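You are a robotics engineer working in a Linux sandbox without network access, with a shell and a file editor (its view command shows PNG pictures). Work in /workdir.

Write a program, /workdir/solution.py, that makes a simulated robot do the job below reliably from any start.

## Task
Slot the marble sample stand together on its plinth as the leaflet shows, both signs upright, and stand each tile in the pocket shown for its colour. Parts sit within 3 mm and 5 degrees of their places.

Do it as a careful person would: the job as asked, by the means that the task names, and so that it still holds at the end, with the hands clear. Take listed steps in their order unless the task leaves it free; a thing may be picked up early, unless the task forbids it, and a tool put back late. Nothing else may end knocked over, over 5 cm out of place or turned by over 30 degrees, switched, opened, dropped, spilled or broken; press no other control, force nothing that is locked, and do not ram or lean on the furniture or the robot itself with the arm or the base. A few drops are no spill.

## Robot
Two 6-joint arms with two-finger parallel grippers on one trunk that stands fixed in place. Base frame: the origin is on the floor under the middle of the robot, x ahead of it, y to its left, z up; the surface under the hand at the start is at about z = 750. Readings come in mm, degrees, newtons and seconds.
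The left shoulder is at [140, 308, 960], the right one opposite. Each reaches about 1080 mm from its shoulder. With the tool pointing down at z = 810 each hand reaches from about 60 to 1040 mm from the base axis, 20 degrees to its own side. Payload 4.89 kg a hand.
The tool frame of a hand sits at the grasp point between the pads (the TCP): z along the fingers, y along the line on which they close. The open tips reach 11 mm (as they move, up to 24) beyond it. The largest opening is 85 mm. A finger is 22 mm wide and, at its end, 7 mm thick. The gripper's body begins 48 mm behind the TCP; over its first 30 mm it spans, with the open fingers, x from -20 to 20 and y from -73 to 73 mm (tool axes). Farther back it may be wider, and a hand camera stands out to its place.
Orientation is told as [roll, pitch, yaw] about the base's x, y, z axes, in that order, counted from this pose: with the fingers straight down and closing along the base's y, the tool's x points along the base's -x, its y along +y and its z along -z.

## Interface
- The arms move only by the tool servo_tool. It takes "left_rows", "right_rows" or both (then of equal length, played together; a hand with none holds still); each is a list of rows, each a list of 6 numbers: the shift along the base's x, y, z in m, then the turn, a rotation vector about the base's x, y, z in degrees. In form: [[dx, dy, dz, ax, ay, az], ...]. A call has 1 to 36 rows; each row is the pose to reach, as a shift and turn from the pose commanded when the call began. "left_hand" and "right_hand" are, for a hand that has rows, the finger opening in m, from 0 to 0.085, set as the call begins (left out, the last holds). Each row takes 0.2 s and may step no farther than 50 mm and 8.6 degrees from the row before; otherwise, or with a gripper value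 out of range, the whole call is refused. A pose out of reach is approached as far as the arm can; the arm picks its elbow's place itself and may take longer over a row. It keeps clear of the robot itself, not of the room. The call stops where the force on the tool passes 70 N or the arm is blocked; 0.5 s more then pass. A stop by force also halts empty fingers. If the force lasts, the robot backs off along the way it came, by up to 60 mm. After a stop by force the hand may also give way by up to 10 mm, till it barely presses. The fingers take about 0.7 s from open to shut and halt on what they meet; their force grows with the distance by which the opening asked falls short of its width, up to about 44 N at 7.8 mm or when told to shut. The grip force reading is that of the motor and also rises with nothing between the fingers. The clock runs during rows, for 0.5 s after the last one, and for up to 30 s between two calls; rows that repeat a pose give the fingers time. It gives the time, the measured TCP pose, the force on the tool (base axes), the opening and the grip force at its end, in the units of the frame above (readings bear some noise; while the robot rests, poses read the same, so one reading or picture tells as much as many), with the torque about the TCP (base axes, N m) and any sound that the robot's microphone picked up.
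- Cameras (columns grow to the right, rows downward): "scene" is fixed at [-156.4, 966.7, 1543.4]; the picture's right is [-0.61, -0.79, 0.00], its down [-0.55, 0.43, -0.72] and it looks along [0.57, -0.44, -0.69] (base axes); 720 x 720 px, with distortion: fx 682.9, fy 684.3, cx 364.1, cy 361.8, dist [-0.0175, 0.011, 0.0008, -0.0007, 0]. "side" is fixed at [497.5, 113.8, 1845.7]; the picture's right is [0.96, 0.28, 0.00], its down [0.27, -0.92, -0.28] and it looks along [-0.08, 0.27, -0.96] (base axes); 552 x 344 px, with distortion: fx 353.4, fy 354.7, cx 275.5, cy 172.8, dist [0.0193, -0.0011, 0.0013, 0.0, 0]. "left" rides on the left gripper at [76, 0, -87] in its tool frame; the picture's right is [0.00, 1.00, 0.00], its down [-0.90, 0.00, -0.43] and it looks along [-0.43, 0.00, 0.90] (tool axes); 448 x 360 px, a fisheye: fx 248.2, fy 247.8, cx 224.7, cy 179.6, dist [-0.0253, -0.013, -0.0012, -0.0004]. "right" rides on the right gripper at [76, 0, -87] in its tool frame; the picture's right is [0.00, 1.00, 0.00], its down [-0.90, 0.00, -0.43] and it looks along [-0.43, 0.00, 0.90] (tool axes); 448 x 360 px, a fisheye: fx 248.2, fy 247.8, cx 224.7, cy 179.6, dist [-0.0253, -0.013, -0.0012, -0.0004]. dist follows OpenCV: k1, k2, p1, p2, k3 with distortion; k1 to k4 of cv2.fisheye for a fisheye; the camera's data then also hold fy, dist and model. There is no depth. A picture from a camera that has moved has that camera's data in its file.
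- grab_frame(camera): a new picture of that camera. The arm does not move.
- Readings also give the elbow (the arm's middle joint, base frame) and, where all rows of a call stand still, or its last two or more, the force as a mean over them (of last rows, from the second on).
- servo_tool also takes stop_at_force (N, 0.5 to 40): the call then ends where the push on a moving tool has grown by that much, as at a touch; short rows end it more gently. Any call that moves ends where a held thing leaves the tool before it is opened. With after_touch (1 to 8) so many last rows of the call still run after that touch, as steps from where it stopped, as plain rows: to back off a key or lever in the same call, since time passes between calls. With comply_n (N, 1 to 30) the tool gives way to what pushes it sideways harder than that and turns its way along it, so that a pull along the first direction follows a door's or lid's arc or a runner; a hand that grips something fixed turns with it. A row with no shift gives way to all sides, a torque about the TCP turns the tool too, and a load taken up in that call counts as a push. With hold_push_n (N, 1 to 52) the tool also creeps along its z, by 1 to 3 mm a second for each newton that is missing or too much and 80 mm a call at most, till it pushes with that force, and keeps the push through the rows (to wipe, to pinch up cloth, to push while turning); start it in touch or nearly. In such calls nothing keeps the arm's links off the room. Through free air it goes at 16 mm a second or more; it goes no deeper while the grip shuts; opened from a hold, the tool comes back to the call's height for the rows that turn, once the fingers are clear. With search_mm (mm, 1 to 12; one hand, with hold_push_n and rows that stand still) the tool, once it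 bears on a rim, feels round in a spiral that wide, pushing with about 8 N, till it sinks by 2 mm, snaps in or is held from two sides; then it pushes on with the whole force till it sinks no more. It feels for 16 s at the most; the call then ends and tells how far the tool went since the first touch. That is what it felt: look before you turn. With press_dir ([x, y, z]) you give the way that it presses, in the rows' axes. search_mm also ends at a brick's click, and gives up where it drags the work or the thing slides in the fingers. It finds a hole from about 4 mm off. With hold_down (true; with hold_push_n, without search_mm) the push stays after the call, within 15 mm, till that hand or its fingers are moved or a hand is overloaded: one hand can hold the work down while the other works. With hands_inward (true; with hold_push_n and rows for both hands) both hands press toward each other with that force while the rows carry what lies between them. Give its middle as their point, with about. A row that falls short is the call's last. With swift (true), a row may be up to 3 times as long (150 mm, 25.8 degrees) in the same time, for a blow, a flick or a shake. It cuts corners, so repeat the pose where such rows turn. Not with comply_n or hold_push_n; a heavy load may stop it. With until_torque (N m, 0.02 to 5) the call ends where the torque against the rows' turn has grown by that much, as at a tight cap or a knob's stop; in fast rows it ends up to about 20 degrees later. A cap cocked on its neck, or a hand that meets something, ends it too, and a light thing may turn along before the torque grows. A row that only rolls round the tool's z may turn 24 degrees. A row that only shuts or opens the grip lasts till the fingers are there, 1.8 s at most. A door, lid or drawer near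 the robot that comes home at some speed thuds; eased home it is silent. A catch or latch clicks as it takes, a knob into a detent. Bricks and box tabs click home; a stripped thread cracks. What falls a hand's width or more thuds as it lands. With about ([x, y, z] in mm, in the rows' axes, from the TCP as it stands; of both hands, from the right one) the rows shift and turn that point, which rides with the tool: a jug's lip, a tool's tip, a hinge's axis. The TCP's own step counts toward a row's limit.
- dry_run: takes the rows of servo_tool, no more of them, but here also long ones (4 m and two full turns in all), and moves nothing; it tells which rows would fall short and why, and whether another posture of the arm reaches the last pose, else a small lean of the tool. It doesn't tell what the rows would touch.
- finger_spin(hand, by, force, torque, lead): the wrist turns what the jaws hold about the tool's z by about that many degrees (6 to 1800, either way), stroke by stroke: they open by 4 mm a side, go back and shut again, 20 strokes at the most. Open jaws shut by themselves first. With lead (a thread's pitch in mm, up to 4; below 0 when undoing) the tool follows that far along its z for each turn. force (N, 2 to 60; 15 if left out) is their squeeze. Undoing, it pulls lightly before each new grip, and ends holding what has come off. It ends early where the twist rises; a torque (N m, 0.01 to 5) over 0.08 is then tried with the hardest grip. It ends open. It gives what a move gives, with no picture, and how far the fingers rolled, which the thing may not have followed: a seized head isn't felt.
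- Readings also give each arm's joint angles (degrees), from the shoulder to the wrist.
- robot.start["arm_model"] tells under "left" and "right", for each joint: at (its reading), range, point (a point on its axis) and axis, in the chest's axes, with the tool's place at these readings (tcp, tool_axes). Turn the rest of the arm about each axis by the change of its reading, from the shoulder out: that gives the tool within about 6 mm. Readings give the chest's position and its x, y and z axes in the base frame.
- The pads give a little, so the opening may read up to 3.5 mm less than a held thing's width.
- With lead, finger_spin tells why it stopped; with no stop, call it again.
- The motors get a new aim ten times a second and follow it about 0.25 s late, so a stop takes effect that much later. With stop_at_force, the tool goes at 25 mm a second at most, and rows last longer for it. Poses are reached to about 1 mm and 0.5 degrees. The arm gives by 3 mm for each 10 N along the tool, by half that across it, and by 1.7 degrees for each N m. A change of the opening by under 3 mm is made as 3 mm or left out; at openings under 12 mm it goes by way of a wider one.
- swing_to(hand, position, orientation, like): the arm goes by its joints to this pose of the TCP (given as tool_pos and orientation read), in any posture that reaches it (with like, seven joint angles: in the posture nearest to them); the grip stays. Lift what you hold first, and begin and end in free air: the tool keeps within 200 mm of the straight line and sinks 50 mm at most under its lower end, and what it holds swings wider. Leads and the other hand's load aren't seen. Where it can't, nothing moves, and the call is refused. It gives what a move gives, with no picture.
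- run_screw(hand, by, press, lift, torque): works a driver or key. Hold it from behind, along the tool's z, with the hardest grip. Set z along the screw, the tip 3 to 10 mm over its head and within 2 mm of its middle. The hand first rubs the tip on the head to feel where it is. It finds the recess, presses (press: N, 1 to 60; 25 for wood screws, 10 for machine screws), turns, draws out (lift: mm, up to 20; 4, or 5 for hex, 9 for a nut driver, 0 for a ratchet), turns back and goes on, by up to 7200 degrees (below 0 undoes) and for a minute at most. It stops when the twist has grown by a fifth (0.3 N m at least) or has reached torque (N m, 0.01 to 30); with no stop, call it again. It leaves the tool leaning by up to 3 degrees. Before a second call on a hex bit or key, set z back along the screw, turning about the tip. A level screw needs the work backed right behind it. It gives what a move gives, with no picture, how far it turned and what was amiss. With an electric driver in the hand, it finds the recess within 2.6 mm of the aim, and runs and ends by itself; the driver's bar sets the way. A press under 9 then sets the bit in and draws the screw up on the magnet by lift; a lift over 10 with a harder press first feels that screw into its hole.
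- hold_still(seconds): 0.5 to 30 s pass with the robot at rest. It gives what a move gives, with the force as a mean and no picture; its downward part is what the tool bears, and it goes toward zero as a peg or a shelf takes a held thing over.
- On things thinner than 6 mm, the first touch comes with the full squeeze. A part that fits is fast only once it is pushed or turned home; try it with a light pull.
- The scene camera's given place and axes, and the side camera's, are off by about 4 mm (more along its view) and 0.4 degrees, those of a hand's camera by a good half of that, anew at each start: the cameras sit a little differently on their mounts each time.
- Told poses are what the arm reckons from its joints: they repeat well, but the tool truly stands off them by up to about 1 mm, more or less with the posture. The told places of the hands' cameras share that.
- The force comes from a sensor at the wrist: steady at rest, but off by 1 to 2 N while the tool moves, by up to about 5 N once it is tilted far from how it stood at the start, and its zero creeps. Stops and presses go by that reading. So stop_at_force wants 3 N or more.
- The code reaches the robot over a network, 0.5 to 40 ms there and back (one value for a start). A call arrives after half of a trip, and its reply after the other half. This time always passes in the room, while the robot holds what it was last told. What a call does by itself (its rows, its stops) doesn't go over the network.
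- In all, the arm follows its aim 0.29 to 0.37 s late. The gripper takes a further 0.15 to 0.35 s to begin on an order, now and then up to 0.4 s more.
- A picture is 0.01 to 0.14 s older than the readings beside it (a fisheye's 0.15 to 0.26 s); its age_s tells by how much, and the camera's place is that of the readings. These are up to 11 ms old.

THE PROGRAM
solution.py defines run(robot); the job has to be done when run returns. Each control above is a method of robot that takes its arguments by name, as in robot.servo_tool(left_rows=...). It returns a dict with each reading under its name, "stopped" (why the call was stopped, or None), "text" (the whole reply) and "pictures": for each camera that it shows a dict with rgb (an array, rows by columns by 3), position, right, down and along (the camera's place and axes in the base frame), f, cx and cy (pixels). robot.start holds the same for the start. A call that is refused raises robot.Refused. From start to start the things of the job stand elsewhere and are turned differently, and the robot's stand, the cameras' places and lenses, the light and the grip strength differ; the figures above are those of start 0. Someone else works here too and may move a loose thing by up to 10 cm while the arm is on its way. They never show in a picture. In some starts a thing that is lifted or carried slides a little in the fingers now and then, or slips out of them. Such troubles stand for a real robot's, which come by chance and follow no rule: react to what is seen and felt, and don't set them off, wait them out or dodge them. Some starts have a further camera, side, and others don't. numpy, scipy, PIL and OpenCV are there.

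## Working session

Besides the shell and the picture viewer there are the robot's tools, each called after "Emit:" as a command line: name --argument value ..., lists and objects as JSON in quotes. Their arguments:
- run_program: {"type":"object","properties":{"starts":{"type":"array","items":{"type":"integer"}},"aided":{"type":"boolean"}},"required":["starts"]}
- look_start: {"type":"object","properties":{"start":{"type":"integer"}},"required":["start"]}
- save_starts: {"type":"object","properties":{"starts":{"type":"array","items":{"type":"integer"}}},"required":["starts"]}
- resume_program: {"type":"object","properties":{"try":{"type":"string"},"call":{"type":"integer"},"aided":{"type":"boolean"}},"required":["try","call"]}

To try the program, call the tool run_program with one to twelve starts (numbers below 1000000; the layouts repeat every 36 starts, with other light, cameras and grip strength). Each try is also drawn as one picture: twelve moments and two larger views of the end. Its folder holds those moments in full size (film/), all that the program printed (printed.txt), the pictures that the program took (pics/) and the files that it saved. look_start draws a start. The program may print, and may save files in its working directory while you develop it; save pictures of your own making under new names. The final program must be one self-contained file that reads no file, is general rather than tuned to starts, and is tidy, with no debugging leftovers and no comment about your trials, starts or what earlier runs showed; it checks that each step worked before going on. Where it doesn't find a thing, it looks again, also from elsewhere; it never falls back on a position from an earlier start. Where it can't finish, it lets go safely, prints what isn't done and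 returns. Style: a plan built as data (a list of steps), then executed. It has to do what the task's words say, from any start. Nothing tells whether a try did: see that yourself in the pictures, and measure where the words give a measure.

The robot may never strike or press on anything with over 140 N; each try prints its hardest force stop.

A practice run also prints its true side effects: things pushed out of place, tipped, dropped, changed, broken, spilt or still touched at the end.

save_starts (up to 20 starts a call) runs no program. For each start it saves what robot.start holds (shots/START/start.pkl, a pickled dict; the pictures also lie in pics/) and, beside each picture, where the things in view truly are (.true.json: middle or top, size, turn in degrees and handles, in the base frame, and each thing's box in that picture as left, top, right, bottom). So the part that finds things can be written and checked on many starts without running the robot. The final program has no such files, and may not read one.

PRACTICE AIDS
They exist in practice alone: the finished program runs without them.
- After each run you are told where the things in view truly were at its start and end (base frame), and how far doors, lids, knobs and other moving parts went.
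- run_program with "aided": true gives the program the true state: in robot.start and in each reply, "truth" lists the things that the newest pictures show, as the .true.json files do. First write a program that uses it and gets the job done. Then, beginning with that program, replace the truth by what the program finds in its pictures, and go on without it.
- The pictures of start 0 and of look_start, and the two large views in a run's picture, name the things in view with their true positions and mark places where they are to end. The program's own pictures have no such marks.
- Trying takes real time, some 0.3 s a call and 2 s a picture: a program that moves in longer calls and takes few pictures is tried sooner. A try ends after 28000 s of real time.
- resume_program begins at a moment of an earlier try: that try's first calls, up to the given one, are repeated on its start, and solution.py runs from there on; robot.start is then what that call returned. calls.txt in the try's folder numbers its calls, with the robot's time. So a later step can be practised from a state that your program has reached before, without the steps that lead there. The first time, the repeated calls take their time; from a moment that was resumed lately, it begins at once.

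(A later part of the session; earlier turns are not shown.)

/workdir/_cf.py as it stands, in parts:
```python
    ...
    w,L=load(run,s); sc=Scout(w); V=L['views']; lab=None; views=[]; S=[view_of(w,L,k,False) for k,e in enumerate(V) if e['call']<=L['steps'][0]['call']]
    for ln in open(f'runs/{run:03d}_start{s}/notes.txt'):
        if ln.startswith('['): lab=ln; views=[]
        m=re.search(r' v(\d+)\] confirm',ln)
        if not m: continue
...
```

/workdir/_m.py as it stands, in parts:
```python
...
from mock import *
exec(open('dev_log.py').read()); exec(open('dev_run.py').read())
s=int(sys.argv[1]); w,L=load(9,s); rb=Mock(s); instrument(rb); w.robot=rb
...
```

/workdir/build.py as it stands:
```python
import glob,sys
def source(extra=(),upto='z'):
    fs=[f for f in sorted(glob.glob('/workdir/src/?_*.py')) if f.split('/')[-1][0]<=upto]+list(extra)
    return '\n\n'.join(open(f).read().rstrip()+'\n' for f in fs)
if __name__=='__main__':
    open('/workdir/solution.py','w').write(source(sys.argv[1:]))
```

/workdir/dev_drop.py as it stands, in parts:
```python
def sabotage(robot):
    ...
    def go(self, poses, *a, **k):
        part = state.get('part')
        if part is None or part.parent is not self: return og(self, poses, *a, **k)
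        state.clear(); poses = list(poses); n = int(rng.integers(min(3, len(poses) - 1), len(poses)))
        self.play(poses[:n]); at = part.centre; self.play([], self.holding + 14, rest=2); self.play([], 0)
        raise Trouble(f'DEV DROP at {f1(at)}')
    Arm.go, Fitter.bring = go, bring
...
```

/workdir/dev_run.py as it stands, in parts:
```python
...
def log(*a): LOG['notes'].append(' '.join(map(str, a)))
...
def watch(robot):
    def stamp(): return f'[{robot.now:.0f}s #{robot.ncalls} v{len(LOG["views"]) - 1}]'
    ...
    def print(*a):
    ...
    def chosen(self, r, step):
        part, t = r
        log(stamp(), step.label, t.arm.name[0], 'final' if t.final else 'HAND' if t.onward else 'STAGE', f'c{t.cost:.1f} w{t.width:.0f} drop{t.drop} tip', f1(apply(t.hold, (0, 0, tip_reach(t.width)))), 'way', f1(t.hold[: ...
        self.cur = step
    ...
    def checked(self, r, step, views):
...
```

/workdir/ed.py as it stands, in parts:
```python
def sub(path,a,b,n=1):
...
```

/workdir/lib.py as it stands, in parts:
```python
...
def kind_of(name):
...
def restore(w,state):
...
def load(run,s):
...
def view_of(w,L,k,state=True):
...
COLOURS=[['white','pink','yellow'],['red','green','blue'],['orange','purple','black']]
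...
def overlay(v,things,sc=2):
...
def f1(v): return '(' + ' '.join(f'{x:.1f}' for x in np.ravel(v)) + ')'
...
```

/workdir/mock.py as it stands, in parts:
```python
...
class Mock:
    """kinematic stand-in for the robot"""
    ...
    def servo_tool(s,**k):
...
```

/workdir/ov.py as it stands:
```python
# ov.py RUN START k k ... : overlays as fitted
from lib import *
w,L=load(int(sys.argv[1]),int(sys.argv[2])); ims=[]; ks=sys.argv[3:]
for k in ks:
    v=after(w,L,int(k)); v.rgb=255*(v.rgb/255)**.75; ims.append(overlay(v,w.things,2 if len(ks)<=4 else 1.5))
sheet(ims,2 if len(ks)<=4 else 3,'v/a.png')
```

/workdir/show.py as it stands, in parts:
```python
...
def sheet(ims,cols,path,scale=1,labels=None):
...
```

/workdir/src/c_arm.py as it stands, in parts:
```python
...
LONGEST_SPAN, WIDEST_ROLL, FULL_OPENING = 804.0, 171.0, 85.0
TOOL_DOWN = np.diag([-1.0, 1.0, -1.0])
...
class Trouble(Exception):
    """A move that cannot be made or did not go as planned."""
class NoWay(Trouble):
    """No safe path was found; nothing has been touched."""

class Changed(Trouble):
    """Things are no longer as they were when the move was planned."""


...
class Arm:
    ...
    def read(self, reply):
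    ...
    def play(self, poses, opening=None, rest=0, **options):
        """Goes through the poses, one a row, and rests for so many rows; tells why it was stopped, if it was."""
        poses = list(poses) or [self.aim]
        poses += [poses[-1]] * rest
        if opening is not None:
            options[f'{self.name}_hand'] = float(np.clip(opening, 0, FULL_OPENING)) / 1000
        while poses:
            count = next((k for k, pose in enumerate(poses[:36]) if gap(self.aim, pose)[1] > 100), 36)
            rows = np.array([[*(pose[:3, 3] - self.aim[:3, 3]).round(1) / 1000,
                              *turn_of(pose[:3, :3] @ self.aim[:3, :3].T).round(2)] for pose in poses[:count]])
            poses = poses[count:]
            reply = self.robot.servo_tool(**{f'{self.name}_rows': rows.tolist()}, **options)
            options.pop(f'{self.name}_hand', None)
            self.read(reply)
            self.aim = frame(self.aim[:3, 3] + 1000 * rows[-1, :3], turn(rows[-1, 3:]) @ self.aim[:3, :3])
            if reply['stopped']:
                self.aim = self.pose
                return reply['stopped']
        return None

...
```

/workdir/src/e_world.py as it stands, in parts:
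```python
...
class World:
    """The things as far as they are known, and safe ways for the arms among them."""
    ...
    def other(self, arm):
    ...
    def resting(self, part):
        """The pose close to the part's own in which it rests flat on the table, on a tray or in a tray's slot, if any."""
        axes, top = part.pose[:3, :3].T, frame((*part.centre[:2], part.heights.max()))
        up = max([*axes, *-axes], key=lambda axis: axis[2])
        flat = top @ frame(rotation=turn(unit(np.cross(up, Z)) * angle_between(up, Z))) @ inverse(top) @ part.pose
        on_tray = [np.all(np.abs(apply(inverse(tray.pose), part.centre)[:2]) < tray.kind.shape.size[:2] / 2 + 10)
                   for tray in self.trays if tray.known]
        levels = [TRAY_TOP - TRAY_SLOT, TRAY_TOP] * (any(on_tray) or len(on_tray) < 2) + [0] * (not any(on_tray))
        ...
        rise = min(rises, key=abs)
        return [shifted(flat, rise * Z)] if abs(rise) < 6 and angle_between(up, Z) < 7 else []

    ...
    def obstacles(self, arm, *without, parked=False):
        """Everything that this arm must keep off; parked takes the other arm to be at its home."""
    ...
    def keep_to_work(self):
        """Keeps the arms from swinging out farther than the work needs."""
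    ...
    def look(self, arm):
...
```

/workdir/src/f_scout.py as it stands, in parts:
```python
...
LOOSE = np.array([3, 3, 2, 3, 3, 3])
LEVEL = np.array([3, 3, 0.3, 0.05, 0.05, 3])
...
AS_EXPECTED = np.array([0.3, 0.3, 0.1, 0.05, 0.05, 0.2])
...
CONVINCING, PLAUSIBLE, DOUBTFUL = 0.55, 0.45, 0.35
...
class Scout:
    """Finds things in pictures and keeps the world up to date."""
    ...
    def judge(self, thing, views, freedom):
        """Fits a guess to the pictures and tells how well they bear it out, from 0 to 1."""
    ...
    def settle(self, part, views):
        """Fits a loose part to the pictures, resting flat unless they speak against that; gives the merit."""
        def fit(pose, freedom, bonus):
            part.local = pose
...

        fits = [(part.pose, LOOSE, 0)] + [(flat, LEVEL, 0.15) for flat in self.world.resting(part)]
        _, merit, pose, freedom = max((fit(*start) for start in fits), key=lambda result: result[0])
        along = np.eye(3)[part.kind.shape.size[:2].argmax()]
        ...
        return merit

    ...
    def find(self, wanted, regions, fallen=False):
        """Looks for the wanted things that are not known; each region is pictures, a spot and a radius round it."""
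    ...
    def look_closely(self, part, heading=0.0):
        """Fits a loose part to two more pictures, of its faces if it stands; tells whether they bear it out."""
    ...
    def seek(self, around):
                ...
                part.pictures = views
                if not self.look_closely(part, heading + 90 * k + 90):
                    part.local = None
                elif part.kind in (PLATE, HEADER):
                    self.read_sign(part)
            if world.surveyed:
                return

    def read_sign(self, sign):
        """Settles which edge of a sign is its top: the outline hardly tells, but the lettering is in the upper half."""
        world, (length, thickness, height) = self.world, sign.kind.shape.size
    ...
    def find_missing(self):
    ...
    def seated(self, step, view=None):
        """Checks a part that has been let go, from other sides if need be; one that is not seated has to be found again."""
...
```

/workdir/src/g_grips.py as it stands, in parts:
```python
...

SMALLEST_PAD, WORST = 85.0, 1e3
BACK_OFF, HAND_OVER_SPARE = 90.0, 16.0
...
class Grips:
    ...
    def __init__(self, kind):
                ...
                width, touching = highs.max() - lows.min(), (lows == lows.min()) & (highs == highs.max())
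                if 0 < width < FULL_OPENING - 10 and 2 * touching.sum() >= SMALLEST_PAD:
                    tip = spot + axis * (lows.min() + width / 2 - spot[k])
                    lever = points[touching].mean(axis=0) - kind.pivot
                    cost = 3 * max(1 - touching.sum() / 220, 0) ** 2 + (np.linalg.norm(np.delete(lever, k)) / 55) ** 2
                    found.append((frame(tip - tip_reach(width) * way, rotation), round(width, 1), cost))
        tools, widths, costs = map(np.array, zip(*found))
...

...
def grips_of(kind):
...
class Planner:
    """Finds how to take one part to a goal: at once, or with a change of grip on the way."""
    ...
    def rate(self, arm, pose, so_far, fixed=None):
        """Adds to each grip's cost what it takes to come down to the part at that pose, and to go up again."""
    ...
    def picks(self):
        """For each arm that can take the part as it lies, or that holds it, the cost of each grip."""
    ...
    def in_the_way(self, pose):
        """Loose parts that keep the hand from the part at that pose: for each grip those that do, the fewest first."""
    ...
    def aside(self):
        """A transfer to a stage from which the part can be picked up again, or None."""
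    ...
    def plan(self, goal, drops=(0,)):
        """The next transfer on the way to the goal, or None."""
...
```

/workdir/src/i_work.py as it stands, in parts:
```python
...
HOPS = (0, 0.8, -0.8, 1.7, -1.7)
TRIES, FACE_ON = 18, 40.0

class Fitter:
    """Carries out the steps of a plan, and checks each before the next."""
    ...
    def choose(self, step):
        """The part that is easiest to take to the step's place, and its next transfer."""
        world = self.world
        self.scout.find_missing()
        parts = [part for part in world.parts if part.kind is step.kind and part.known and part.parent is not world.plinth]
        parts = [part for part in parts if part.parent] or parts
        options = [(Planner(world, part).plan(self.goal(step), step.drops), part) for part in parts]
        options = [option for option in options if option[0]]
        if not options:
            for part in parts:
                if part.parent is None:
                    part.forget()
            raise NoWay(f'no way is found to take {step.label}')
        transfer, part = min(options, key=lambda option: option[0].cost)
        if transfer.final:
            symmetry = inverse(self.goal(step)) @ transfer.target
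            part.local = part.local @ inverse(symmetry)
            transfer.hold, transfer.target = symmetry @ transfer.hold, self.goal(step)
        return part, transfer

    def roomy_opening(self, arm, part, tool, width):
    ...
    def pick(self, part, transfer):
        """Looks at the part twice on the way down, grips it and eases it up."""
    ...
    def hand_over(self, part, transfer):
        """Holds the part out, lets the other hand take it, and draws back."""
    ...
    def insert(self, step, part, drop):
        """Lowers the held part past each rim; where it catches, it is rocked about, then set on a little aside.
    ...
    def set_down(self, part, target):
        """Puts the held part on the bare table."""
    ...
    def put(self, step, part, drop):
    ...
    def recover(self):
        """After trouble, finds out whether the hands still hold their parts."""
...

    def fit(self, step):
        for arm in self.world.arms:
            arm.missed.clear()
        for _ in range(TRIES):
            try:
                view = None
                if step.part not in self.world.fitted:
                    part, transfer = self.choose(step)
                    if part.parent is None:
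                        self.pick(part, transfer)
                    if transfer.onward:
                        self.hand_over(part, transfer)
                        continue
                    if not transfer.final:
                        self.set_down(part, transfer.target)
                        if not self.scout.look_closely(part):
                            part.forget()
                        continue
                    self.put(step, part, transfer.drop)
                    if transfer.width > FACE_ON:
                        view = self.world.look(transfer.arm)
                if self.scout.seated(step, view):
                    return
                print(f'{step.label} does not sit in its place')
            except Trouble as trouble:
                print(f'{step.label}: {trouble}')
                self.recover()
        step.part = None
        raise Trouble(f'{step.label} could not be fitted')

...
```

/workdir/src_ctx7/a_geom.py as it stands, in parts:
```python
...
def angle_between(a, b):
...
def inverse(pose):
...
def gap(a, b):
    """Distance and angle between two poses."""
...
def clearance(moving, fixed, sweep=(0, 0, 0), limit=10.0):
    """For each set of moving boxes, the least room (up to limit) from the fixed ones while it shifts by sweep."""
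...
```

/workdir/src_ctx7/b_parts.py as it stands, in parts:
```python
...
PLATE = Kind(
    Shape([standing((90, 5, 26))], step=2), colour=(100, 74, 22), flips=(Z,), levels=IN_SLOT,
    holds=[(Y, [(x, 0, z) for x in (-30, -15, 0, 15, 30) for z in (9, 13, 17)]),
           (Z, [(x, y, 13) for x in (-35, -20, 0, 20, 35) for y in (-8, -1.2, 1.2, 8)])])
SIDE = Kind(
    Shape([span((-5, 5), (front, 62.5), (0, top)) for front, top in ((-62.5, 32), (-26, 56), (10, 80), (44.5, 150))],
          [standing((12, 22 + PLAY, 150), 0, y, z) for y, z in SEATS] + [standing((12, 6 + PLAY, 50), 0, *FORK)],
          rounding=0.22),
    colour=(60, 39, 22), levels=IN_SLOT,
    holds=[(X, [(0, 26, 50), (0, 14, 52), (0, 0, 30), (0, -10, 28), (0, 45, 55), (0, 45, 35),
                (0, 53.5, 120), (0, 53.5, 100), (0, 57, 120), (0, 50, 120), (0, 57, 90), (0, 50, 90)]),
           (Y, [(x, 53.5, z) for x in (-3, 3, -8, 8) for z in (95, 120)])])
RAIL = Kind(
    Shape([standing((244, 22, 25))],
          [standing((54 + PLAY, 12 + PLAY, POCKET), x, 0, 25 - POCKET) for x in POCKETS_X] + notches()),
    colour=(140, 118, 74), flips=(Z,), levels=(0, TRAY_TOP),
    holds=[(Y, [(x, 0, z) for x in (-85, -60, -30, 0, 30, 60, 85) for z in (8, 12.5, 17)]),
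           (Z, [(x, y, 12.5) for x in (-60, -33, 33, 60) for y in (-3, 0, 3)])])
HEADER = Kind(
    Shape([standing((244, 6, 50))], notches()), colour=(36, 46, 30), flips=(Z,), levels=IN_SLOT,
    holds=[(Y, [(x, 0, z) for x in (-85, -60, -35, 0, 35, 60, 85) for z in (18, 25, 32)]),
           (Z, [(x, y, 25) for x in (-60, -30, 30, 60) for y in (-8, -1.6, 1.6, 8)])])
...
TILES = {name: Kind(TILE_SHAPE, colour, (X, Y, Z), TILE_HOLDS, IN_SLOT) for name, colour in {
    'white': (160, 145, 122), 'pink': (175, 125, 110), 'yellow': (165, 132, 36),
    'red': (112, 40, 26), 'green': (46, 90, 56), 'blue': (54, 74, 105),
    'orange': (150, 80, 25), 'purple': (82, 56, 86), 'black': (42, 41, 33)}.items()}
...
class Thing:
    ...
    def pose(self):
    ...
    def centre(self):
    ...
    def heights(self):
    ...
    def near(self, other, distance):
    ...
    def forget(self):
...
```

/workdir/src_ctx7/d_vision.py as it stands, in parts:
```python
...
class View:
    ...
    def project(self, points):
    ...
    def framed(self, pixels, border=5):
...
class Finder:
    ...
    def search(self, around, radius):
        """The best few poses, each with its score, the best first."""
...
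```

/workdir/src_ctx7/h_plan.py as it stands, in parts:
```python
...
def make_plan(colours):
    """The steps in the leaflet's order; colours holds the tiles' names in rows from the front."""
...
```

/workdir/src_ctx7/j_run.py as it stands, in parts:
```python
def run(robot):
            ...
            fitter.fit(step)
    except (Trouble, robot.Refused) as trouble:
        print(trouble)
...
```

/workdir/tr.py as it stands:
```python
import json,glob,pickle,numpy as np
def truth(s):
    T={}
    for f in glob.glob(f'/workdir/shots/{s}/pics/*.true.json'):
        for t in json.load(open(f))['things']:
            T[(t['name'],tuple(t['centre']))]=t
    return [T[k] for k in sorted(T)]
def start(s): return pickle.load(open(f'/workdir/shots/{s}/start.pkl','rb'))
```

```bash
cd /workdir && cat > /tmp/e2.py <<'E'
from ed import sub
sub('src/b_parts.py','''           (Y, [(x, 53.5, z) for x in (-3, 3, -8, 8) for z in (95, 120)])])''','''           (Y, [(x, 53.5, z) for x in (-3, 3, -8, 8) for z in (68, 95, 120)]),
           (Z, [(x, y, 16) for x in (-3, 3, -8, 8) for y in (-58, -22)])])''')
sub('src/g_grips.py',"SMALLEST_PAD, WORST = 85.0, 1e3","SMALLEST_PAD, FAIR_PAD, FULL_PAD, WORST = 55.0, 90.0, 440.0, 1e3")
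sub('src/g_grips.py','''                if 0 < width < FULL_OPENING - 10 and 2 * touching.sum() >= SMALLEST_PAD:''','''                area = 2 * touching.sum()
                if 0 < width < FULL_OPENING - 10 and area >= SMALLEST_PAD:''')
sub('src/g_grips.py','''                    cost = 3 * max(1 - touching.sum() / 220, 0) ** 2 + (np.linalg.norm(np.delete(lever, k)) / 55) ** 2
''','''                    cost = (3 * max(1 - area / FULL_PAD, 0) ** 2 + max(FAIR_PAD - area, 0) / 3
                            + (np.linalg.norm(np.delete(lever, k)) / 55) ** 2)
''')
sub('src/c_arm.py','''class Changed(Trouble):''','''class Stuck(Trouble):
    """Nothing is found that would bring the job on."""


class Changed(Trouble):''')
sub('src/c_arm.py','''            reply = self.robot.servo_tool(**{f'{self.name}_rows': rows.tolist()}, **options)
''','''            try:
                reply = self.robot.servo_tool(**{f'{self.name}_rows': rows.tolist()}, **options)
            except self.robot.Refused as refusal:
                return str(refusal)
''')
sub('src/i_work.py','''        """The part that is easiest to take to the step's place, and its next transfer."""
        world = self.world
        self.scout.find_missing()
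        parts = [part for part in world.parts if part.kind is step.kind and part.known and part.parent is not world.plinth]
        parts = [part for part in parts if part.parent] or parts
        options = [(Planner(world, part).plan(self.goal(step), step.drops), part) for part in parts]
        options = [option for option in options if option[0]]
        if not options:
            for part in parts:
                if part.parent is None:
                    part.forget()
            raise NoWay(f'no way is found to take {step.label}')
        transfer, part = min(options, key=lambda option: option[0].cost)
        if transfer.final:
            symmetry = inverse(self.goal(step)) @ transfer.target
            part.local = part.local @ inverse(symmetry)
            transfer.hold, transfer.target = symmetry @ transfer.hold, self.goal(step)
        return part, transfer
''','''        """The part to move next and its transfer: the one that is easiest to take to the step's place, or one in its way."""
        world, goal = self.world, self.goal(step)
        self.scout.find_missing()
        wanted = [part for part in world.loose if part.kind is step.kind]
        held = [part for part in map(world.held, world.arms) if part]

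        def best(parts, fitting):
            planners = [Planner(world, part, [] if fitting else [goal[:3, 3], *(other.centre for other in wanted)]) for part in parts]
            options = [(planner.plan(goal, step.drops) if fitting else planner.aside(), planner.part) for planner in planners]
            return min((option for option in options if option[0]), key=lambda option: option[0].cost, default=None)

        groups = (group for part in ([] if held else wanted) for pose in (part.pose, goal)
                  for group in Planner(world, part).in_the_way(pose)[:3])
        option = (best(held or wanted, all(part.kind is step.kind for part in held))
                  or next(filter(None, (best(group, False) for group in groups)), None))
        if option is None:
            for part in wanted:
                part.forget()
            raise Stuck(f'no way is found to take {step.label}')
        transfer, part = option
        if transfer.final:
            symmetry = inverse(goal) @ transfer.target
            part.local = part.local @ inverse(symmetry)
            transfer.hold, transfer.target = symmetry @ transfer.hold, goal
        return part, transfer
''')
sub('src/i_work.py','''    def fit(self, step):
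        for arm in self.world.arms:
            arm.missed.clear()
        for _ in range(TRIES):
            try:
                view = None
                if step.part not in self.world.fitted:
                    part, transfer = self.choose(step)
                    if part.parent is None:
                        self.pick(part, transfer)
                    if transfer.onward:
                        self.hand_over(part, transfer)
                        continue
                    if not transfer.final:
                        self.set_down(part, transfer.target)
                        if not self.scout.look_closely(part):
                            part.forget()
                        continue
                    self.put(step, part, transfer.drop)
                    if transfer.width > FACE_ON:
                        view = self.world.look(transfer.arm)
                if self.scout.seated(step, view):
                    return
                print(f'{step.label} does not sit in its place')
            except Trouble as trouble:
                print(f'{step.label}: {trouble}')
                self.recover()
        step.part = None
''','''    def advance(self, step):
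        """Makes the next transfer that the step needs; tells whether the step is done and checked."""
        view = None
        if step.part not in self.world.fitted:
            part, transfer = self.choose(step)
            if part.parent is None:
                self.pick(part, transfer)
            if transfer.onward:
                self.hand_over(part, transfer)
                return False
            if not transfer.final:
                self.set_down(part, transfer.target)
                if not self.scout.look_closely(part):
                    part.forget()
                return False
            self.put(step, part, transfer.drop)
            if transfer.width > FACE_ON:
                view = self.world.look(transfer.arm)
        if not self.scout.seated(step, view):
            raise Trouble('it does not sit in its place')
        return True

    def fit(self, step):
        """Works at a step till it is done; being stuck uses up the tries faster."""
        for arm in self.world.arms:
            arm.missed.clear()
        tries = TRIES
        while tries > 0:
            tries -= 1
            try:
                if self.advance(step):
                    return
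            except Trouble as trouble:
                print(f'{step.label}: {trouble}')
                tries -= 5 * isinstance(trouble, Stuck)
                self.recover()
        step.part = None
''')
sub('src/i_work.py',"TRIES, FACE_ON = 18, 40.0","TRIES, FACE_ON = 24, 40.0")
sub('src/j_run.py',"except (Trouble, robot.Refused) as trouble:","except Trouble as trouble:")
sub('dev_run.py',"log(stamp(), step.label, t.arm.name[0],","log(stamp(), step.label + ('' if part.kind is step.kind else ' <' + part.name + '>'), t.arm.name[0],")
E
python /tmp/e2.py && cat > _d.py <<'E'
# _d.py RUN START:VIEW:STEP ... : mock executor from the state stored with a view
from mock import *
World.look=lambda s,a:None
World.inspect=lambda *a,**k:None
for n in ('confirm','follow_held','follow_stand','fit_stand','find_missing'): setattr(Scout,n,lambda *a:None)
Scout.seated=Scout.look_closely=lambda *a:True
def setup(run,s,i,k=None):
    w,L=load(run,s); rb=Mock(s); w.robot=rb; st=L['steps'][i]; restore(w,st['state'] if k is None else L['views'][k]['state']); plan=make_plan(COLOURS); w.keep_to_work()
    for step,j in zip(plan,st['fitted']): step.part=w.parts[j]
    for a in w.arms: a.robot=rb; a.pose=a.aim=rb.arms[a.name].pose=a.pose; rb.rep[a.name+'_tool_pos']=a.pose[:3,3]; rb.rep[a.name+'_orientation']=Rotation.from_matrix(a.pose[:3,:3]@TOOL_DOWN).as_euler('xyz',degrees=True)
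    f=Fitter(w,Scout(w)); old=rb.servo_tool; f.notes=[]
    def sv(**k):
        r=old(**k); h='left' if 'left_rows' in k else 'right'
        if h+'_hand' in k and not any(k[h+'_rows'][0]) and len(k[h+'_rows'])==1 and 1000*k[h+'_hand']<f.w: r[h+'_grip_width']=rb.rep[h+'_grip_width']=f.w
        return r
    rb.servo_tool=sv; oc=f.choose; os_=f.seize
    def choose(step):
        t0=time.time()
        try: p,t=oc(step)
        except Stuck: f.notes.append('STUCK'); raise KeyError
        f.notes.append(('' if p.kind is step.kind else '<'+p.name[:3]+'>')+f"{t.arm.name[0]}{'F' if t.final else 'H' if t.onward else 'S'}{t.cost:.0f}w{t.width:.0f}"+(f"({time.time()-t0:.0f}s)" if time.time()-t0>4 else '')); return p,t
    def seize(part,t,*a): f.w=t.width; return os_(part,t,*a)
    f.choose,f.seize=choose,seize
    return w,L,f,plan,rb
if __name__=='__main__':
  for a in sys.argv[2:]:
    s,k,i=map(int,a.split(':')); w,L,f,plan,rb=setup(int(sys.argv[1]),s,i,k)
    part=[p for p in w.loose if p.kind is plan[i].kind]
    if not part: w_=w; print('unknown'); continue
    try:
        for st in plan[i:]: f.fit(st); f.notes.append('|')
        r='ok'
    except (KeyError,Trouble) as e: r='FAIL'
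    print(a,' '.join(f.notes),r,flush=True)
E
python - <<'E'
from lib import *
for k in (PLATE,SIDE,RAIL,HEADER,TILES['red']):
    t=time.time(); g=grips_of(k); print(len(g.costs),sorted(set(g.widths)),round(time.time()-t,1))
for s,n in ((23,'side'),(24,'plate'),(28,'plate'),(29,'plate')):
    w,L=load(16,s)
    for k in range(10,45):
        restore(w,L['views'][k]['state']); P=[p for p in w.loose if n in p.name and abs(p.pose[2,2])<.9]
        if P and k>{23:35,24:17,28:13,29:13}[s]: print(s,k,P[0].centre.round(),P[0].pose[2,:3].round(2)); break
E
```

```text
1820 [np.float64(5.0), np.float64(26.0)] 0.5
967 [np.float64(10.0), np.float64(18.0), np.float64(32.0), np.float64(52.5), np.float64(56.0)] 1.0
1600 [np.float64(22.0), np.float64(25.0)] 1.2
1118 [np.float64(6.0), np.float64(50.0)] 0.8
2484 [np.float64(12.0), np.float64(54.0), np.float64(60.0)] 0.5
23 36 [967.  16. 790.] [-0.81 -0.58 -0.  ]
24 18 [580. -40. 761.] [-0.09  1.   -0.01]
28 14 [507. 143. 763.] [ 0.01  1.   -0.  ]
29 14 [488. 144. 763.] [-0.05  0.98 -0.19]
```

```bash
cd /workdir && (timeout 550 python _d.py 16 23:37:2 24:19:0 > /tmp/o1 2>&1 & timeout 550 python _d.py 16 28:15:0 29:15:0 > /tmp/o2 2>&1; wait); cat /tmp/o1 /tmp/o2
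```

```text
23:37:2 lS19w32 lF2w10 | rF1w22 | lF1w22 | lF5w22 | rF0w6 | rF2w54 | lF0w54 | rF5w54 | lF1w54 | lF3w54 | rF5w54 | lF0w54 | rF0w54 | lS9w54 lF5w54 | ok
24:19:0 <gre>lS4w12(5s) lH32w26 rS6w5 lF1w5 | rF0w10 | lF1w10 | lF1w22 | lF0w22 | lF0w22 | lF0w6 | lF0w54 | lF0w54 | lF5w54 | lF1w54 | lF1w54 | lF10w54 | lF0w54 | lF0w54 | lF10w54 | ok
the brass plate: the right arm finds no free way
28:15:0 <yel>lS3w12 lH20w26 rS6w5 rS8w5 lF1w5 | lF1w10 | lF0w10 | lF1w22 | lF0w22 | lF0w22 | lF0w6 | lF1w54 | lF0w54 | lF5w54 | lF1w54 | lF0w54 | lF5w54 | lF1w54 | lF0w54 | lF5w54 | ok
29:15:0 STUCK FAIL
```

```bash
cd /workdir && python - <<'E'
from _d import *
w,L,f,plan,rb=setup(16,29,0,15); part=w.parts[0]; P=Planner(w,part)
print(part.heights.round(1)-750, P.picks().keys(), [[p.name for p in g] for g in P.in_the_way(part.pose)][:6])
for g in P.in_the_way(part.pose)[:3]:
    for p in g: print(p.name, [ (a.name,c.min()) for a,c in Planner(w,p).picks().items()], clearance(p.solids,part.solids))
a=w.arms[0]; c=P.rate(a,part.pose,P.grips.costs,w.obstacles(a,part,*w.loose,parked=True)); print((c<WORST).sum(),c.min())
print([ (t.heights.max()-750) for t in w.trays])
E
python ov.py 16 29 13 14
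```

```text
[14.7  9.8 19.6 14.7 11.7  6.8 16.6 11.7] dict_keys([]) []
0 1001.5044735902441
[np.float64(12.40502738745272), np.float64(12.058879327400177)]
```

View /workdir/v/a.png

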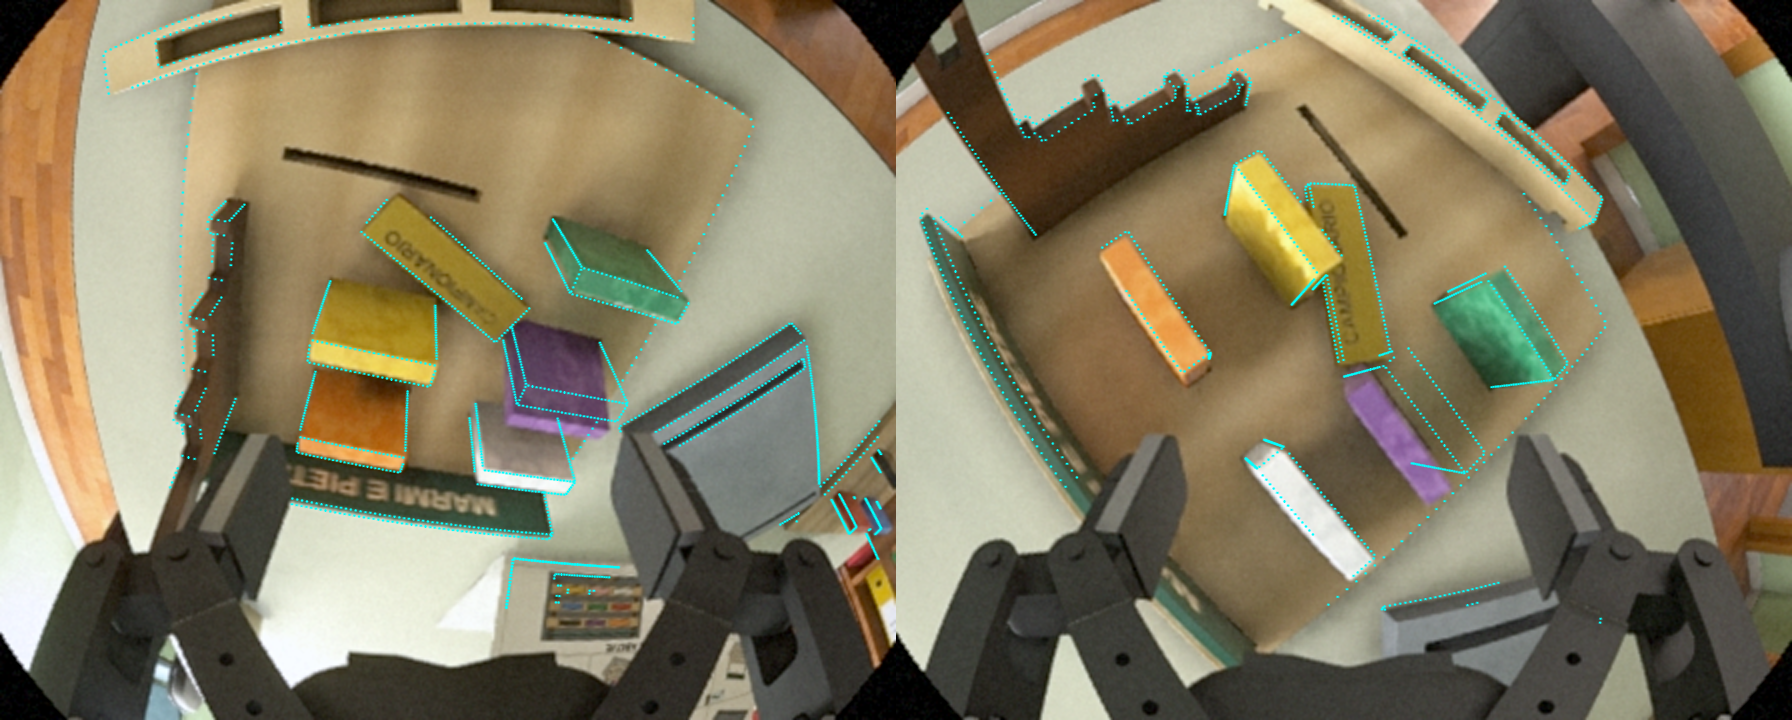

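```bash
cd /workdir && cat _s.py | head -30; python - <<'E'
from lib import *
for run,ss in ((15,(4,6,8,10,12,13,15,16,18,21,22)),(16,(20,23,24,25,28,29))):
  for s in ss:
    w,L=load(run,s); restore(w,L['steps'][0]['state']); T=tr.truth(s); o=[]
    for p in w.parts:
        if not p.known: o.append(p.name+'?'); continue
        c=[x for x in T if kind_of(x['name']) is p.kind]; t=angle_between(np.abs(p.pose[2,:3]).max()*Z,Z)
        d=min([np.linalg.norm(p.centre-x['centre']) for x in c],default=0)
        if t>1.5 or d>2.5: o.append(f'{p.name} d{d:.1f} t{t:.0f}')
    print(s,o,[ (int(t.kind.shape.size[1])) if t.known else None for t in w.trays])
    del L
E
```

```text
# _s.py RUN START... : replay of the survey on logged pictures
from lib import *
def errs(w,T):
    o=[]
    for p in [w.plinth]+w.parts:
        if not p.known: o.append(p.name+' ?'); continue
        c=[x for x in T if kind_of(x['name']) is p.kind]
        if c:
            x=min(c,key=lambda x:np.linalg.norm(p.centre-x['centre'])); d=(p.centre-x['centre'])@p.pose[:3,:3]
            if np.abs(d).max()>1.7: o.append(p.name.split()[0]+f1(d))
    return ' '.join(o+['tray ?' for t in w.trays if not t.known])
run=int(sys.argv[1])
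for s in map(int,sys.argv[2:]):
    L=pickle.load(open(f'runs/{run:03d}_start{s}/log.pkl','rb')); w=World(FakeRobot(L['start'])); sc=Scout(w); it=iter(range(999)); w.random=np.random.default_rng(int(os.environ.get('SEED',0)))
    left=[k for k,e in enumerate(L['views']) if e['call']<=L['steps'][0]['call']]
    def inspect(target,distance,arms=None,**kw):
        def miss(k):
            e=L['views'][k]; T=e['pose']; return np.linalg.norm(apply(T,CAMERA_MOUNT[:3,3])+distance*T[:3,:3]@turn(-15*Y)@Z-target)+5*k+1000*bool(arms and e['hand']!=arms[0].name)
        if not left: return None
        k=min(left,key=miss) if not (distance==430 and left[0]<4 and left[0]>1 and len(L['views'])and not w.leaflet.known) else left[0]; left.remove(k); next(it); return view_of(w,L,k,False)
    w.inspect=inspect; sc.seek=lambda spot: print('   SEEK',[p.name for p in w.parts if not p.known]); t0=time.time(); M=[]
    os_=sc.settle
    def settle(p,v): m=os_(p,v); M.append(m); return m
    sc.settle=settle
    try: sc.survey(); c=sc.read_leaflet()==COLOURS
    except Trouble as e: c=e
    lf=np.linalg.norm(w.leaflet.centre-load(run,s)[0].leaflet.centre)
    print(s,f'leaflet {lf:.0f}',f'{time.time()-t0:.0f}s',c,next(it),f'merit {min(M):.2f}/{np.median(M):.2f}',errs(w,L['start']['truth']),flush=True)
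4 [] [298, 282]
6 ['rail d0.5 t9'] [298, 282]
8 ['header sign d2.5 t0'] [298, 282]
10 [] [298, 282]
12 [] [298, 282]
13 [] [298, 282]
15 [] [298, 282]
16 ['rail d1.8 t9'] [298, 282]
18 [] [298, 282]
21 ['header sign d2.7 t0'] [298, 282]
22 [] [298, 282]
20 ['rail d1.0 t6'] [298, 282]
23 [] [298, 282]
24 [] [298, 282]
25 [] [298, 282]
28 ['header sign d6.4 t0'] [298, 282]
29 [] [298, 282]
```

```bash
cd /workdir && python - <<'E'
from lib import *
w,L=load(16,29)
for k in range(10,18):
    restore(w,L['views'][k]['state']); p=[p for p in w.parts if 'purple' in p.name][0]
    print(k,[(t['centre'],t.get('tilt')) for t in L['views'][k]['truth'] if 'purple' in t['name']], p.known and (p.centre.round(1),p.pose[2,:3].round(2)), w.parts[0].known and (w.parts[0].heights.min().round(1),w.parts[0].pose[2,:3].round(2)))
E
```

```text
10 [([511.0, 214.0, 784.0], 0)] (array([510.9, 212.9, 784. ]), array([0., 0., 1.])) (np.float64(754.0), array([0., 0., 1.]))
11 [([519.0, 215.0, 784.0], 20)] (array([510.9, 212.9, 784. ]), array([0., 0., 1.])) False
12 [([519.0, 215.0, 784.0], 20)] (array([510.9, 212.9, 784. ]), array([0., 0., 1.])) False
13 [([519.0, 215.0, 784.0], 20)] (array([510.9, 212.9, 784. ]), array([ 0., -0.,  1.])) (np.float64(755.7), array([-0.05,  0.98, -0.19]))
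14 [([519.0, 215.0, 784.0], 20)] (array([510.9, 212.9, 784. ]), array([ 0., -0.,  1.])) (np.float64(755.7), array([-0.05,  0.98, -0.19]))
15 [([519.0, 215.0, 784.0], 20)] (array([510.9, 212.9, 784. ]), array([ 0., -0.,  1.])) (np.float64(756.8), array([-0.03,  0.98, -0.19]))
16 [([519.0, 215.0, 784.0], 20)] (array([510.9, 212.9, 784. ]), array([ 0., -0.,  1.])) False
17 [([519.0, 215.0, 784.0], 20)] (array([510.9, 212.9, 784. ]), array([ 0., -0.,  1.])) False
```

```bash
cd /workdir && cat > /tmp/nb.py <<'E'
import sys; sys.path.insert(0,'/workdir')
from lib import *
import re
R=[]
for run,s in ((16,20),(16,23),(16,24),(16,25),(16,28),(16,29),(15,21)):
    w,L=load(run,s); sc=Scout(w); notes=open(f'runs/{run:03d}_start{s}/notes.txt').read().split('\n'); n=0
    for i,l in enumerate(notes):
        if 'DEV DROP' in l or ('!!' in l and 'left the tool' in l):
            k0=int(re.search(r' v(\d+)\]',l).group(1)); j=next((x for x in notes[i+1:i+6] if 'seek' in x),None)
            if not j: continue
            k1=int(re.search(r' v(\d+)\]',j).group(1))
            if k1-k0>5: continue
            V=[view_of(w,L,k) for k in range(k0+1,k0+5)]; restore(w,L['views'][k0+3]['state']); old=[p.known for p in w.parts]
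            lost=[p for p,(l_,_) in zip(w.parts,L['views'][k0+1]['state']['things']) if l_ is None and p.known]
            T=L['views'][k0+4]['truth']+L['views'][k0+3]['truth']
            for part in lost:
                for o in w.loose:
                    if o is not part and o.near(part,20):
                        c=[x for x in T if kind_of(x['name']) is o.kind]; d=min([np.linalg.norm(o.centre-x['centre']) for x in c],default=-1)
                        R.append((round(sc.judge(o,V,AS_EXPECTED),2),round(d,1),o.name[:3],s))
    del L
R.sort(); print(len(R)); print([tuple(map(str,r)) for r in R[:26]].__repr__().replace("'",'')); print('moved',[tuple(map(str,r)) for r in R if r[1]>2.5].__repr__().replace("'",''))
E
python /tmp/nb.py
```

```text
76
[(0.0, 0.1, bla, 21), (0.0, 0.3, pin, 28), (0.0, 0.3, sid, 21), (0.0, 0.4, blu, 23), (0.0, 0.4, rai, 21), (0.0, 0.4, red, 23), (0.0, 0.5, sid, 20), (0.0, 0.6, blu, 21), (0.0, 0.6, pin, 23), (0.0, 0.6, red, 21), (0.0, 0.7, rai, 23), (0.0, 0.8, bla, 23), (0.0, 0.9, sid, 28), (0.0, 1.0, pin, 21), (0.0, 1.1, sid, 23), (0.0, 1.2, blu, 20), (0.0, 1.2, pin, 20), (0.13, 0.3, yel, 23), (0.14, 1.0, yel, 29), (0.15, 1.3, pin, 29), (0.2, 1.4, sid, 29), (0.25, -1, bra, 29), (0.27, 8.4, gre, 24), (0.28, 1.1, bla, 29), (0.31, 1.0, pin, 21), (0.32, 1.2, rai, 29)]
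moved [(0.27, 8.4, gre, 24), (0.37, 6.4, hea, 28), (0.72, 6.4, hea, 28)]
```

```bash
cd /workdir && sed -i "s/\['state'\]\['things'\]) if l_/['state']['things'][4:]) if l_/" /tmp/nb.py && python /tmp/nb.py
```

```text
78
[(0.16, 9.0, whi, 24), (0.18, 4.9, red, 23), (0.18, 8.4, pur, 29), (0.27, 8.4, gre, 24), (0.41, 7.4, rai, 21), (0.41, 7.4, rai, 21), (0.47, -1, bra, 24), (0.5, 1.6, rai, 21), (0.53, -1, bra, 24), (0.53, 1.9, hea, 29), (0.58, 1.1, gre, 29), (0.58, 6.4, hea, 28), (0.59, 0.7, hea, 24), (0.6, 0.9, bla, 23), (0.62, 0.2, pur, 20), (0.62, 0.2, pur, 24), (0.64, 1.6, blu, 29), (0.65, 0.6, gre, 20), (0.66, -1, bra, 28), (0.66, 1.1, pur, 29), (0.68, -1, bra, 29), (0.68, 0.7, gre, 28), (0.68, 1.5, ora, 29), (0.69, -1, bra, 29), (0.69, 0.5, gre, 20), (0.69, 1.3, sid, 29)]
moved [(0.16, 9.0, whi, 24), (0.18, 4.9, red, 23), (0.18, 8.4, pur, 29), (0.27, 8.4, gre, 24), (0.41, 7.4, rai, 21), (0.41, 7.4, rai, 21), (0.58, 6.4, hea, 28), (0.73, 2.9, rai, 25)]
```

```bash
cd /workdir && cat > /tmp/e3.py <<'E'
from ed import sub
sub('src/e_world.py',"if abs(rise) < 6 and angle_between(up, Z) < 7 else []","if abs(rise) < 8 and angle_between(up, Z) < 20 else []")
sub('src/f_scout.py','''        fits = [(part.pose, LOOSE, 0)] + [(flat, LEVEL, 0.15) for flat in self.world.resting(part)]
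''','''        fits = [(part.pose, LOOSE, 0)] + [(flat, LEVEL, np.interp(gap(flat, part.pose)[1], (6, 9), (0.15, 0.05)))
                                          for flat in self.world.resting(part)]
''')
sub('src/f_scout.py','''                if not self.look_closely(part, heading + 90 * k + 90):
                    part.local = None
                elif part.kind in (PLATE, HEADER):
                    self.read_sign(part)
''','''                if not self.look_closely(part, heading + 90 * k + 90):
                    part.local = None
                    continue
                for other in world.loose:
                    if other not in lost and other.near(part, 20) and self.judge(other, part.pictures, AS_EXPECTED) < PLAUSIBLE:
                        other.forget()
                if part.kind in (PLATE, HEADER):
                    self.read_sign(part)
''')
E
python /tmp/e3.py; cat _k.py; python - <<'E'
from lib import *
for run,s,k0,n in ((16,29,10,0),(16,24,14,0),(16,28,10,0)):
    w,L=load(run,s); V=[view_of(w,L,k) for k in range(k0+1,k0+5)]; restore(w,L['views'][k0+3]['state']); p=w.parts[n]; sc=Scout(w)
    print(s,p.pose[2,:3].round(2),p.heights.min().round(1),end=' -> '); m=sc.settle(p,V); print(round(m,2),p.pose[2,:3].round(2),p.heights.min().round(1))
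for run,s in ((15,6),(15,16),(16,20)):
    w,L=load(run,s); V=[view_of(w,L,k) for k,e in enumerate(L['views']) if e['call']<=L['steps'][0]['call']]; restore(w,L['steps'][0]['state']); sc=Scout(w)
    for p in w.parts:
        if abs(p.pose[2,:3]).max()<.999: print(s,p.name,p.pose[2,:3].round(2),end=' -> '); m=sc.settle(p,[v for v in V if v.framed(v.project(p.centre))]); print(round(m,2),p.pose[2,:3].round(2),[t.get('tilt') for t in tr.truth(s) if 'rail' in t['name']])
E
```

```text
# _k.py RUN START... : replay of the first seeks after each loss
from lib import *
run=int(sys.argv[1]); N=int(os.environ.get('N',1))
for s in map(int,sys.argv[2:]):
    w,L=load(run,s); sc=Scout(w); V=L['views']; k=0; last=None; n=0
    while k<len(V)-1:
        restore(w,V[k]['state']); lost=[p for p in w.parts if not p.known]
        if V[k]['call']<=L['steps'][0]['call'] or not lost: k+=1; last=None; continue
        n=n+1 if lost==last else 1; last=lost
        if n<=N:
            views=[view_of(w,L,k),view_of(w,L,k+1,False)]; T=V[k]['pose']; spot=apply(T,CAMERA_MOUNT[:3,3])+310*T[:3,:3]@turn(-15*Y)@Z
            for p in w.parts:
                if p.known and p.shown is None: p.shown=np.array(p.kind.colour,float)
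            t0=time.time(); ab=sc.forget_absent(w.loose+[t for t in w.trays if t.known],views); lost=[p for p in w.parts if not p.known]
            sc.find(w.unfitted,[(views,spot,250)],True); o=''
            for p in lost:
                c=[t for t in (V[k]['truth'] or [])+(V[k+1]['truth'] or []) if kind_of(t['name']) is p.kind]
                if p.known:
                    m=sc.settle(p,views); o+=f' {p.name[:6]} {m:.2f}'
                    if c:
                        t=min(c,key=lambda t:np.linalg.norm(p.centre-t['centre'])); o+=f" err{f1(p.centre-t['centre'])} tilt {t['tilt']}/{angle_between(p.pose[:3,2],Z):.0f} z{t['foot_top_z']}/{p.heights.min():.0f},{p.heights.max():.0f}"
                else: o+=f' {p.name[:6]} MISSING '+str([(t['centre'],t['tilt']) for t in c])
            print(s,k,f'{time.time()-t0:.0f}s',[a.name for a in ab],o,flush=True)
        k+=2
29 [-0.05  0.98 -0.19] 755.7 -> 0.7 [-0.03  0.98 -0.19] 756.8
24 [-0.09  1.   -0.01] 754.7 -> 0.68 [-0.  1. -0.] 761.9
28 [ 0.01  1.   -0.  ] 759.8 -> 0.72 [-0.  1. -0.] 761.8
6 rail [-0.08  0.14  0.99] -> 0.78 [-0.08  0.14  0.99] [10, 0, 0]
16 rail [0.07 0.14 0.99] -> 0.83 [0.07 0.14 0.99] [10, 0, 0]
20 rail [ 0.09 -0.03  1.  ] -> 0.81 [ 0.09 -0.03  1.  ] [0, 6, 0]
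```

```bash
cd /workdir && python - <<'E'
from lib import *
w,L=load(16,29); V=[view_of(w,L,k) for k in (11,12,13,14,15)]; restore(w,L['views'][13]['state']); p=w.parts[0]; sc=Scout(w); P0=p.pose
print(sc.judge(p,V,LOOSE),p.heights.round(1)-750); A=p.pose
p.local=w.resting(p)[0]; print(sc.judge(p,V,LEVEL),p.heights.round(1)-750); B=p.pose
ims=[]
for T in (A,B):
  for v in V[2:]:
    p.local=T; im=overlay(v,[p],5); c=(v.project(p.centre)*5).astype(int); im=np.pad(im,((300,300),(300,300),(0,0))); ims.append(im[c[1]+300-200:c[1]+300+200,c[0]+300-250:c[0]+300+250])
sheet(ims,3,'v/a.png')
E
```

```text
0.6643681487339615 [14.7 10.  19.7 14.9 10.9  6.1 15.8 11. ]
0.6263889402900615 [11.9 11.9 16.9 16.9 11.9 11.9 16.9 16.9]
```

View /workdir/v/a.png

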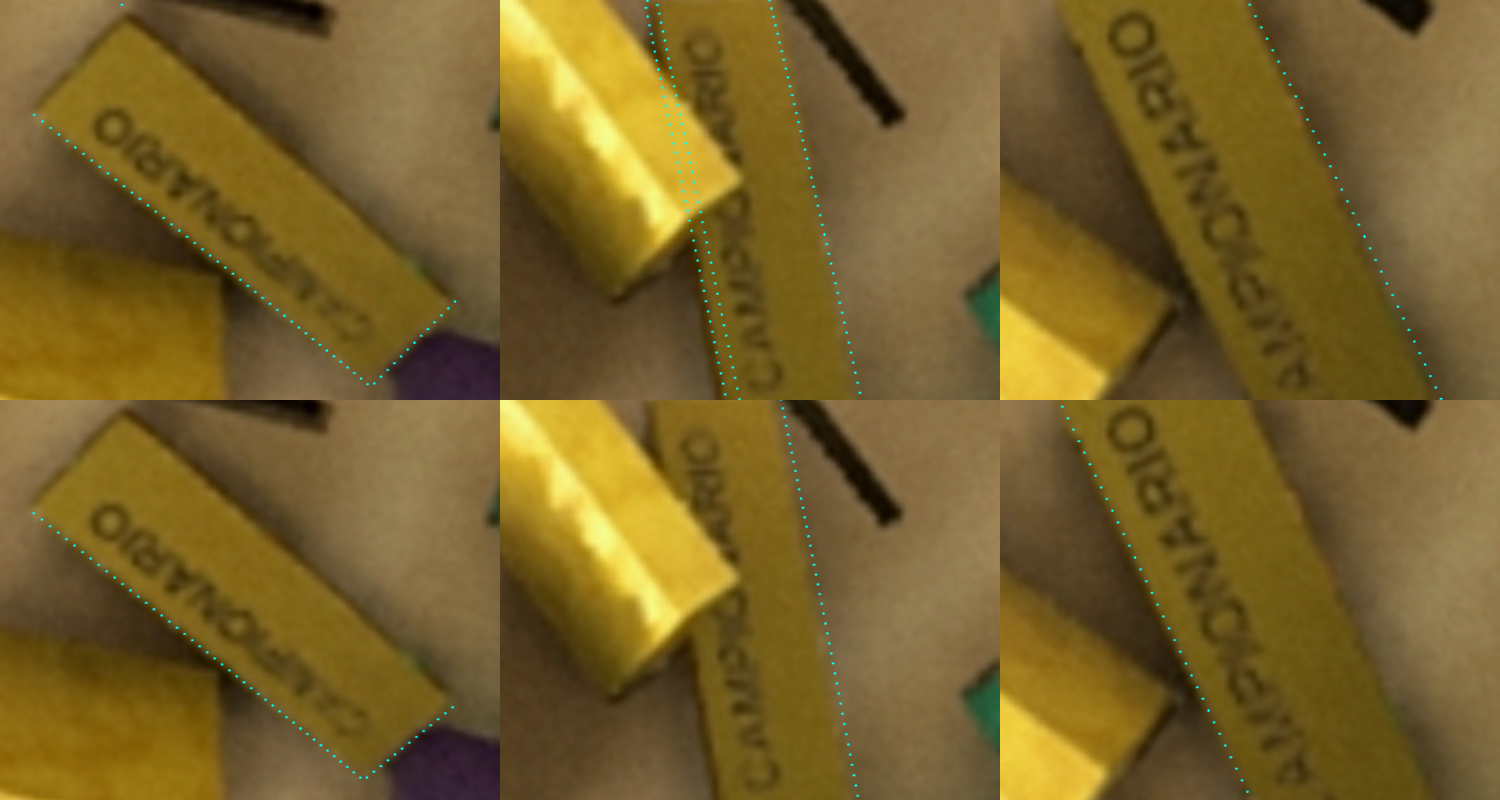

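```bash
cd /workdir && python - <<'E'
from ed import sub
sub('src/f_scout.py','''[(flat, LEVEL, np.interp(gap(flat, part.pose)[1], (6, 9), (0.15, 0.05)))
                                          for flat in self.world.resting(part)]''','''[(flat, LEVEL, 0.12) for flat in self.world.resting(part)]''')
from lib import *
def both(w,p,V):
    sc=Scout(w); T=p.pose; a=sc.judge(p,V,LOOSE); T=p.pose; fl=w.resting(p); b=None
    if fl: p.local=fl[0]; b=sc.judge(p,V,LEVEL)
    p.local=T; return f'{p.name} tilt{angle_between(np.abs(T[2,:3]).max()*Z,Z):.0f} lean {a:.2f} flat {b and round(b,2)}'
for run,s in ((15,6),(15,16),(16,20)):
    w,L=load(run,s); V=[view_of(w,L,k) for k,e in enumerate(L['views']) if e['call']<=L['steps'][0]['call']]; restore(w,L['steps'][0]['state'])
    for p in w.parts:
        if abs(p.pose[2,:3]).max()<.999: print(s,both(w,p,[v for v in V if v.framed(v.project(p.centre))]))
for run,s,k0,n in ((16,29,10,'purple'),(16,24,14,'green'),(16,23,33,'red')):
    w,L=load(run,s); V=[view_of(w,L,k) for k in range(k0+1,k0+5)]; restore(w,L['views'][k0+3]['state']); p=[p for p in w.parts if n in p.name][0]; sc=Scout(w); c=p.centre; p.forget()
    for q in w.parts:
        if q.known: q.shown=np.array(q.kind.colour,float)
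    sc.find(w.unfitted,[(V[2:],c,250)],True); t=[t for t in L['views'][k0+3]['truth'] if n in t['name']][0]
    print(s,t['tilt'],p.known and (both(w,p,V),f1(p.centre-t['centre'])))
E
```

```text
6 rail tilt9 lean 0.78 flat 0.57
16 rail tilt9 lean 0.83 flat None
20 rail tilt6 lean 0.81 flat 0.63
29 20 ('purple tile tilt21 lean 0.78 flat None', '(0.2 -0.4 -1.4)')
24 19 ('green tile tilt18 lean 0.79 flat 0.42', '(0.4 -0.5 -0.1)')
23 8 ('red tile tilt9 lean 0.65 flat 0.57', '(1.5 2.0 -1.5)')
```

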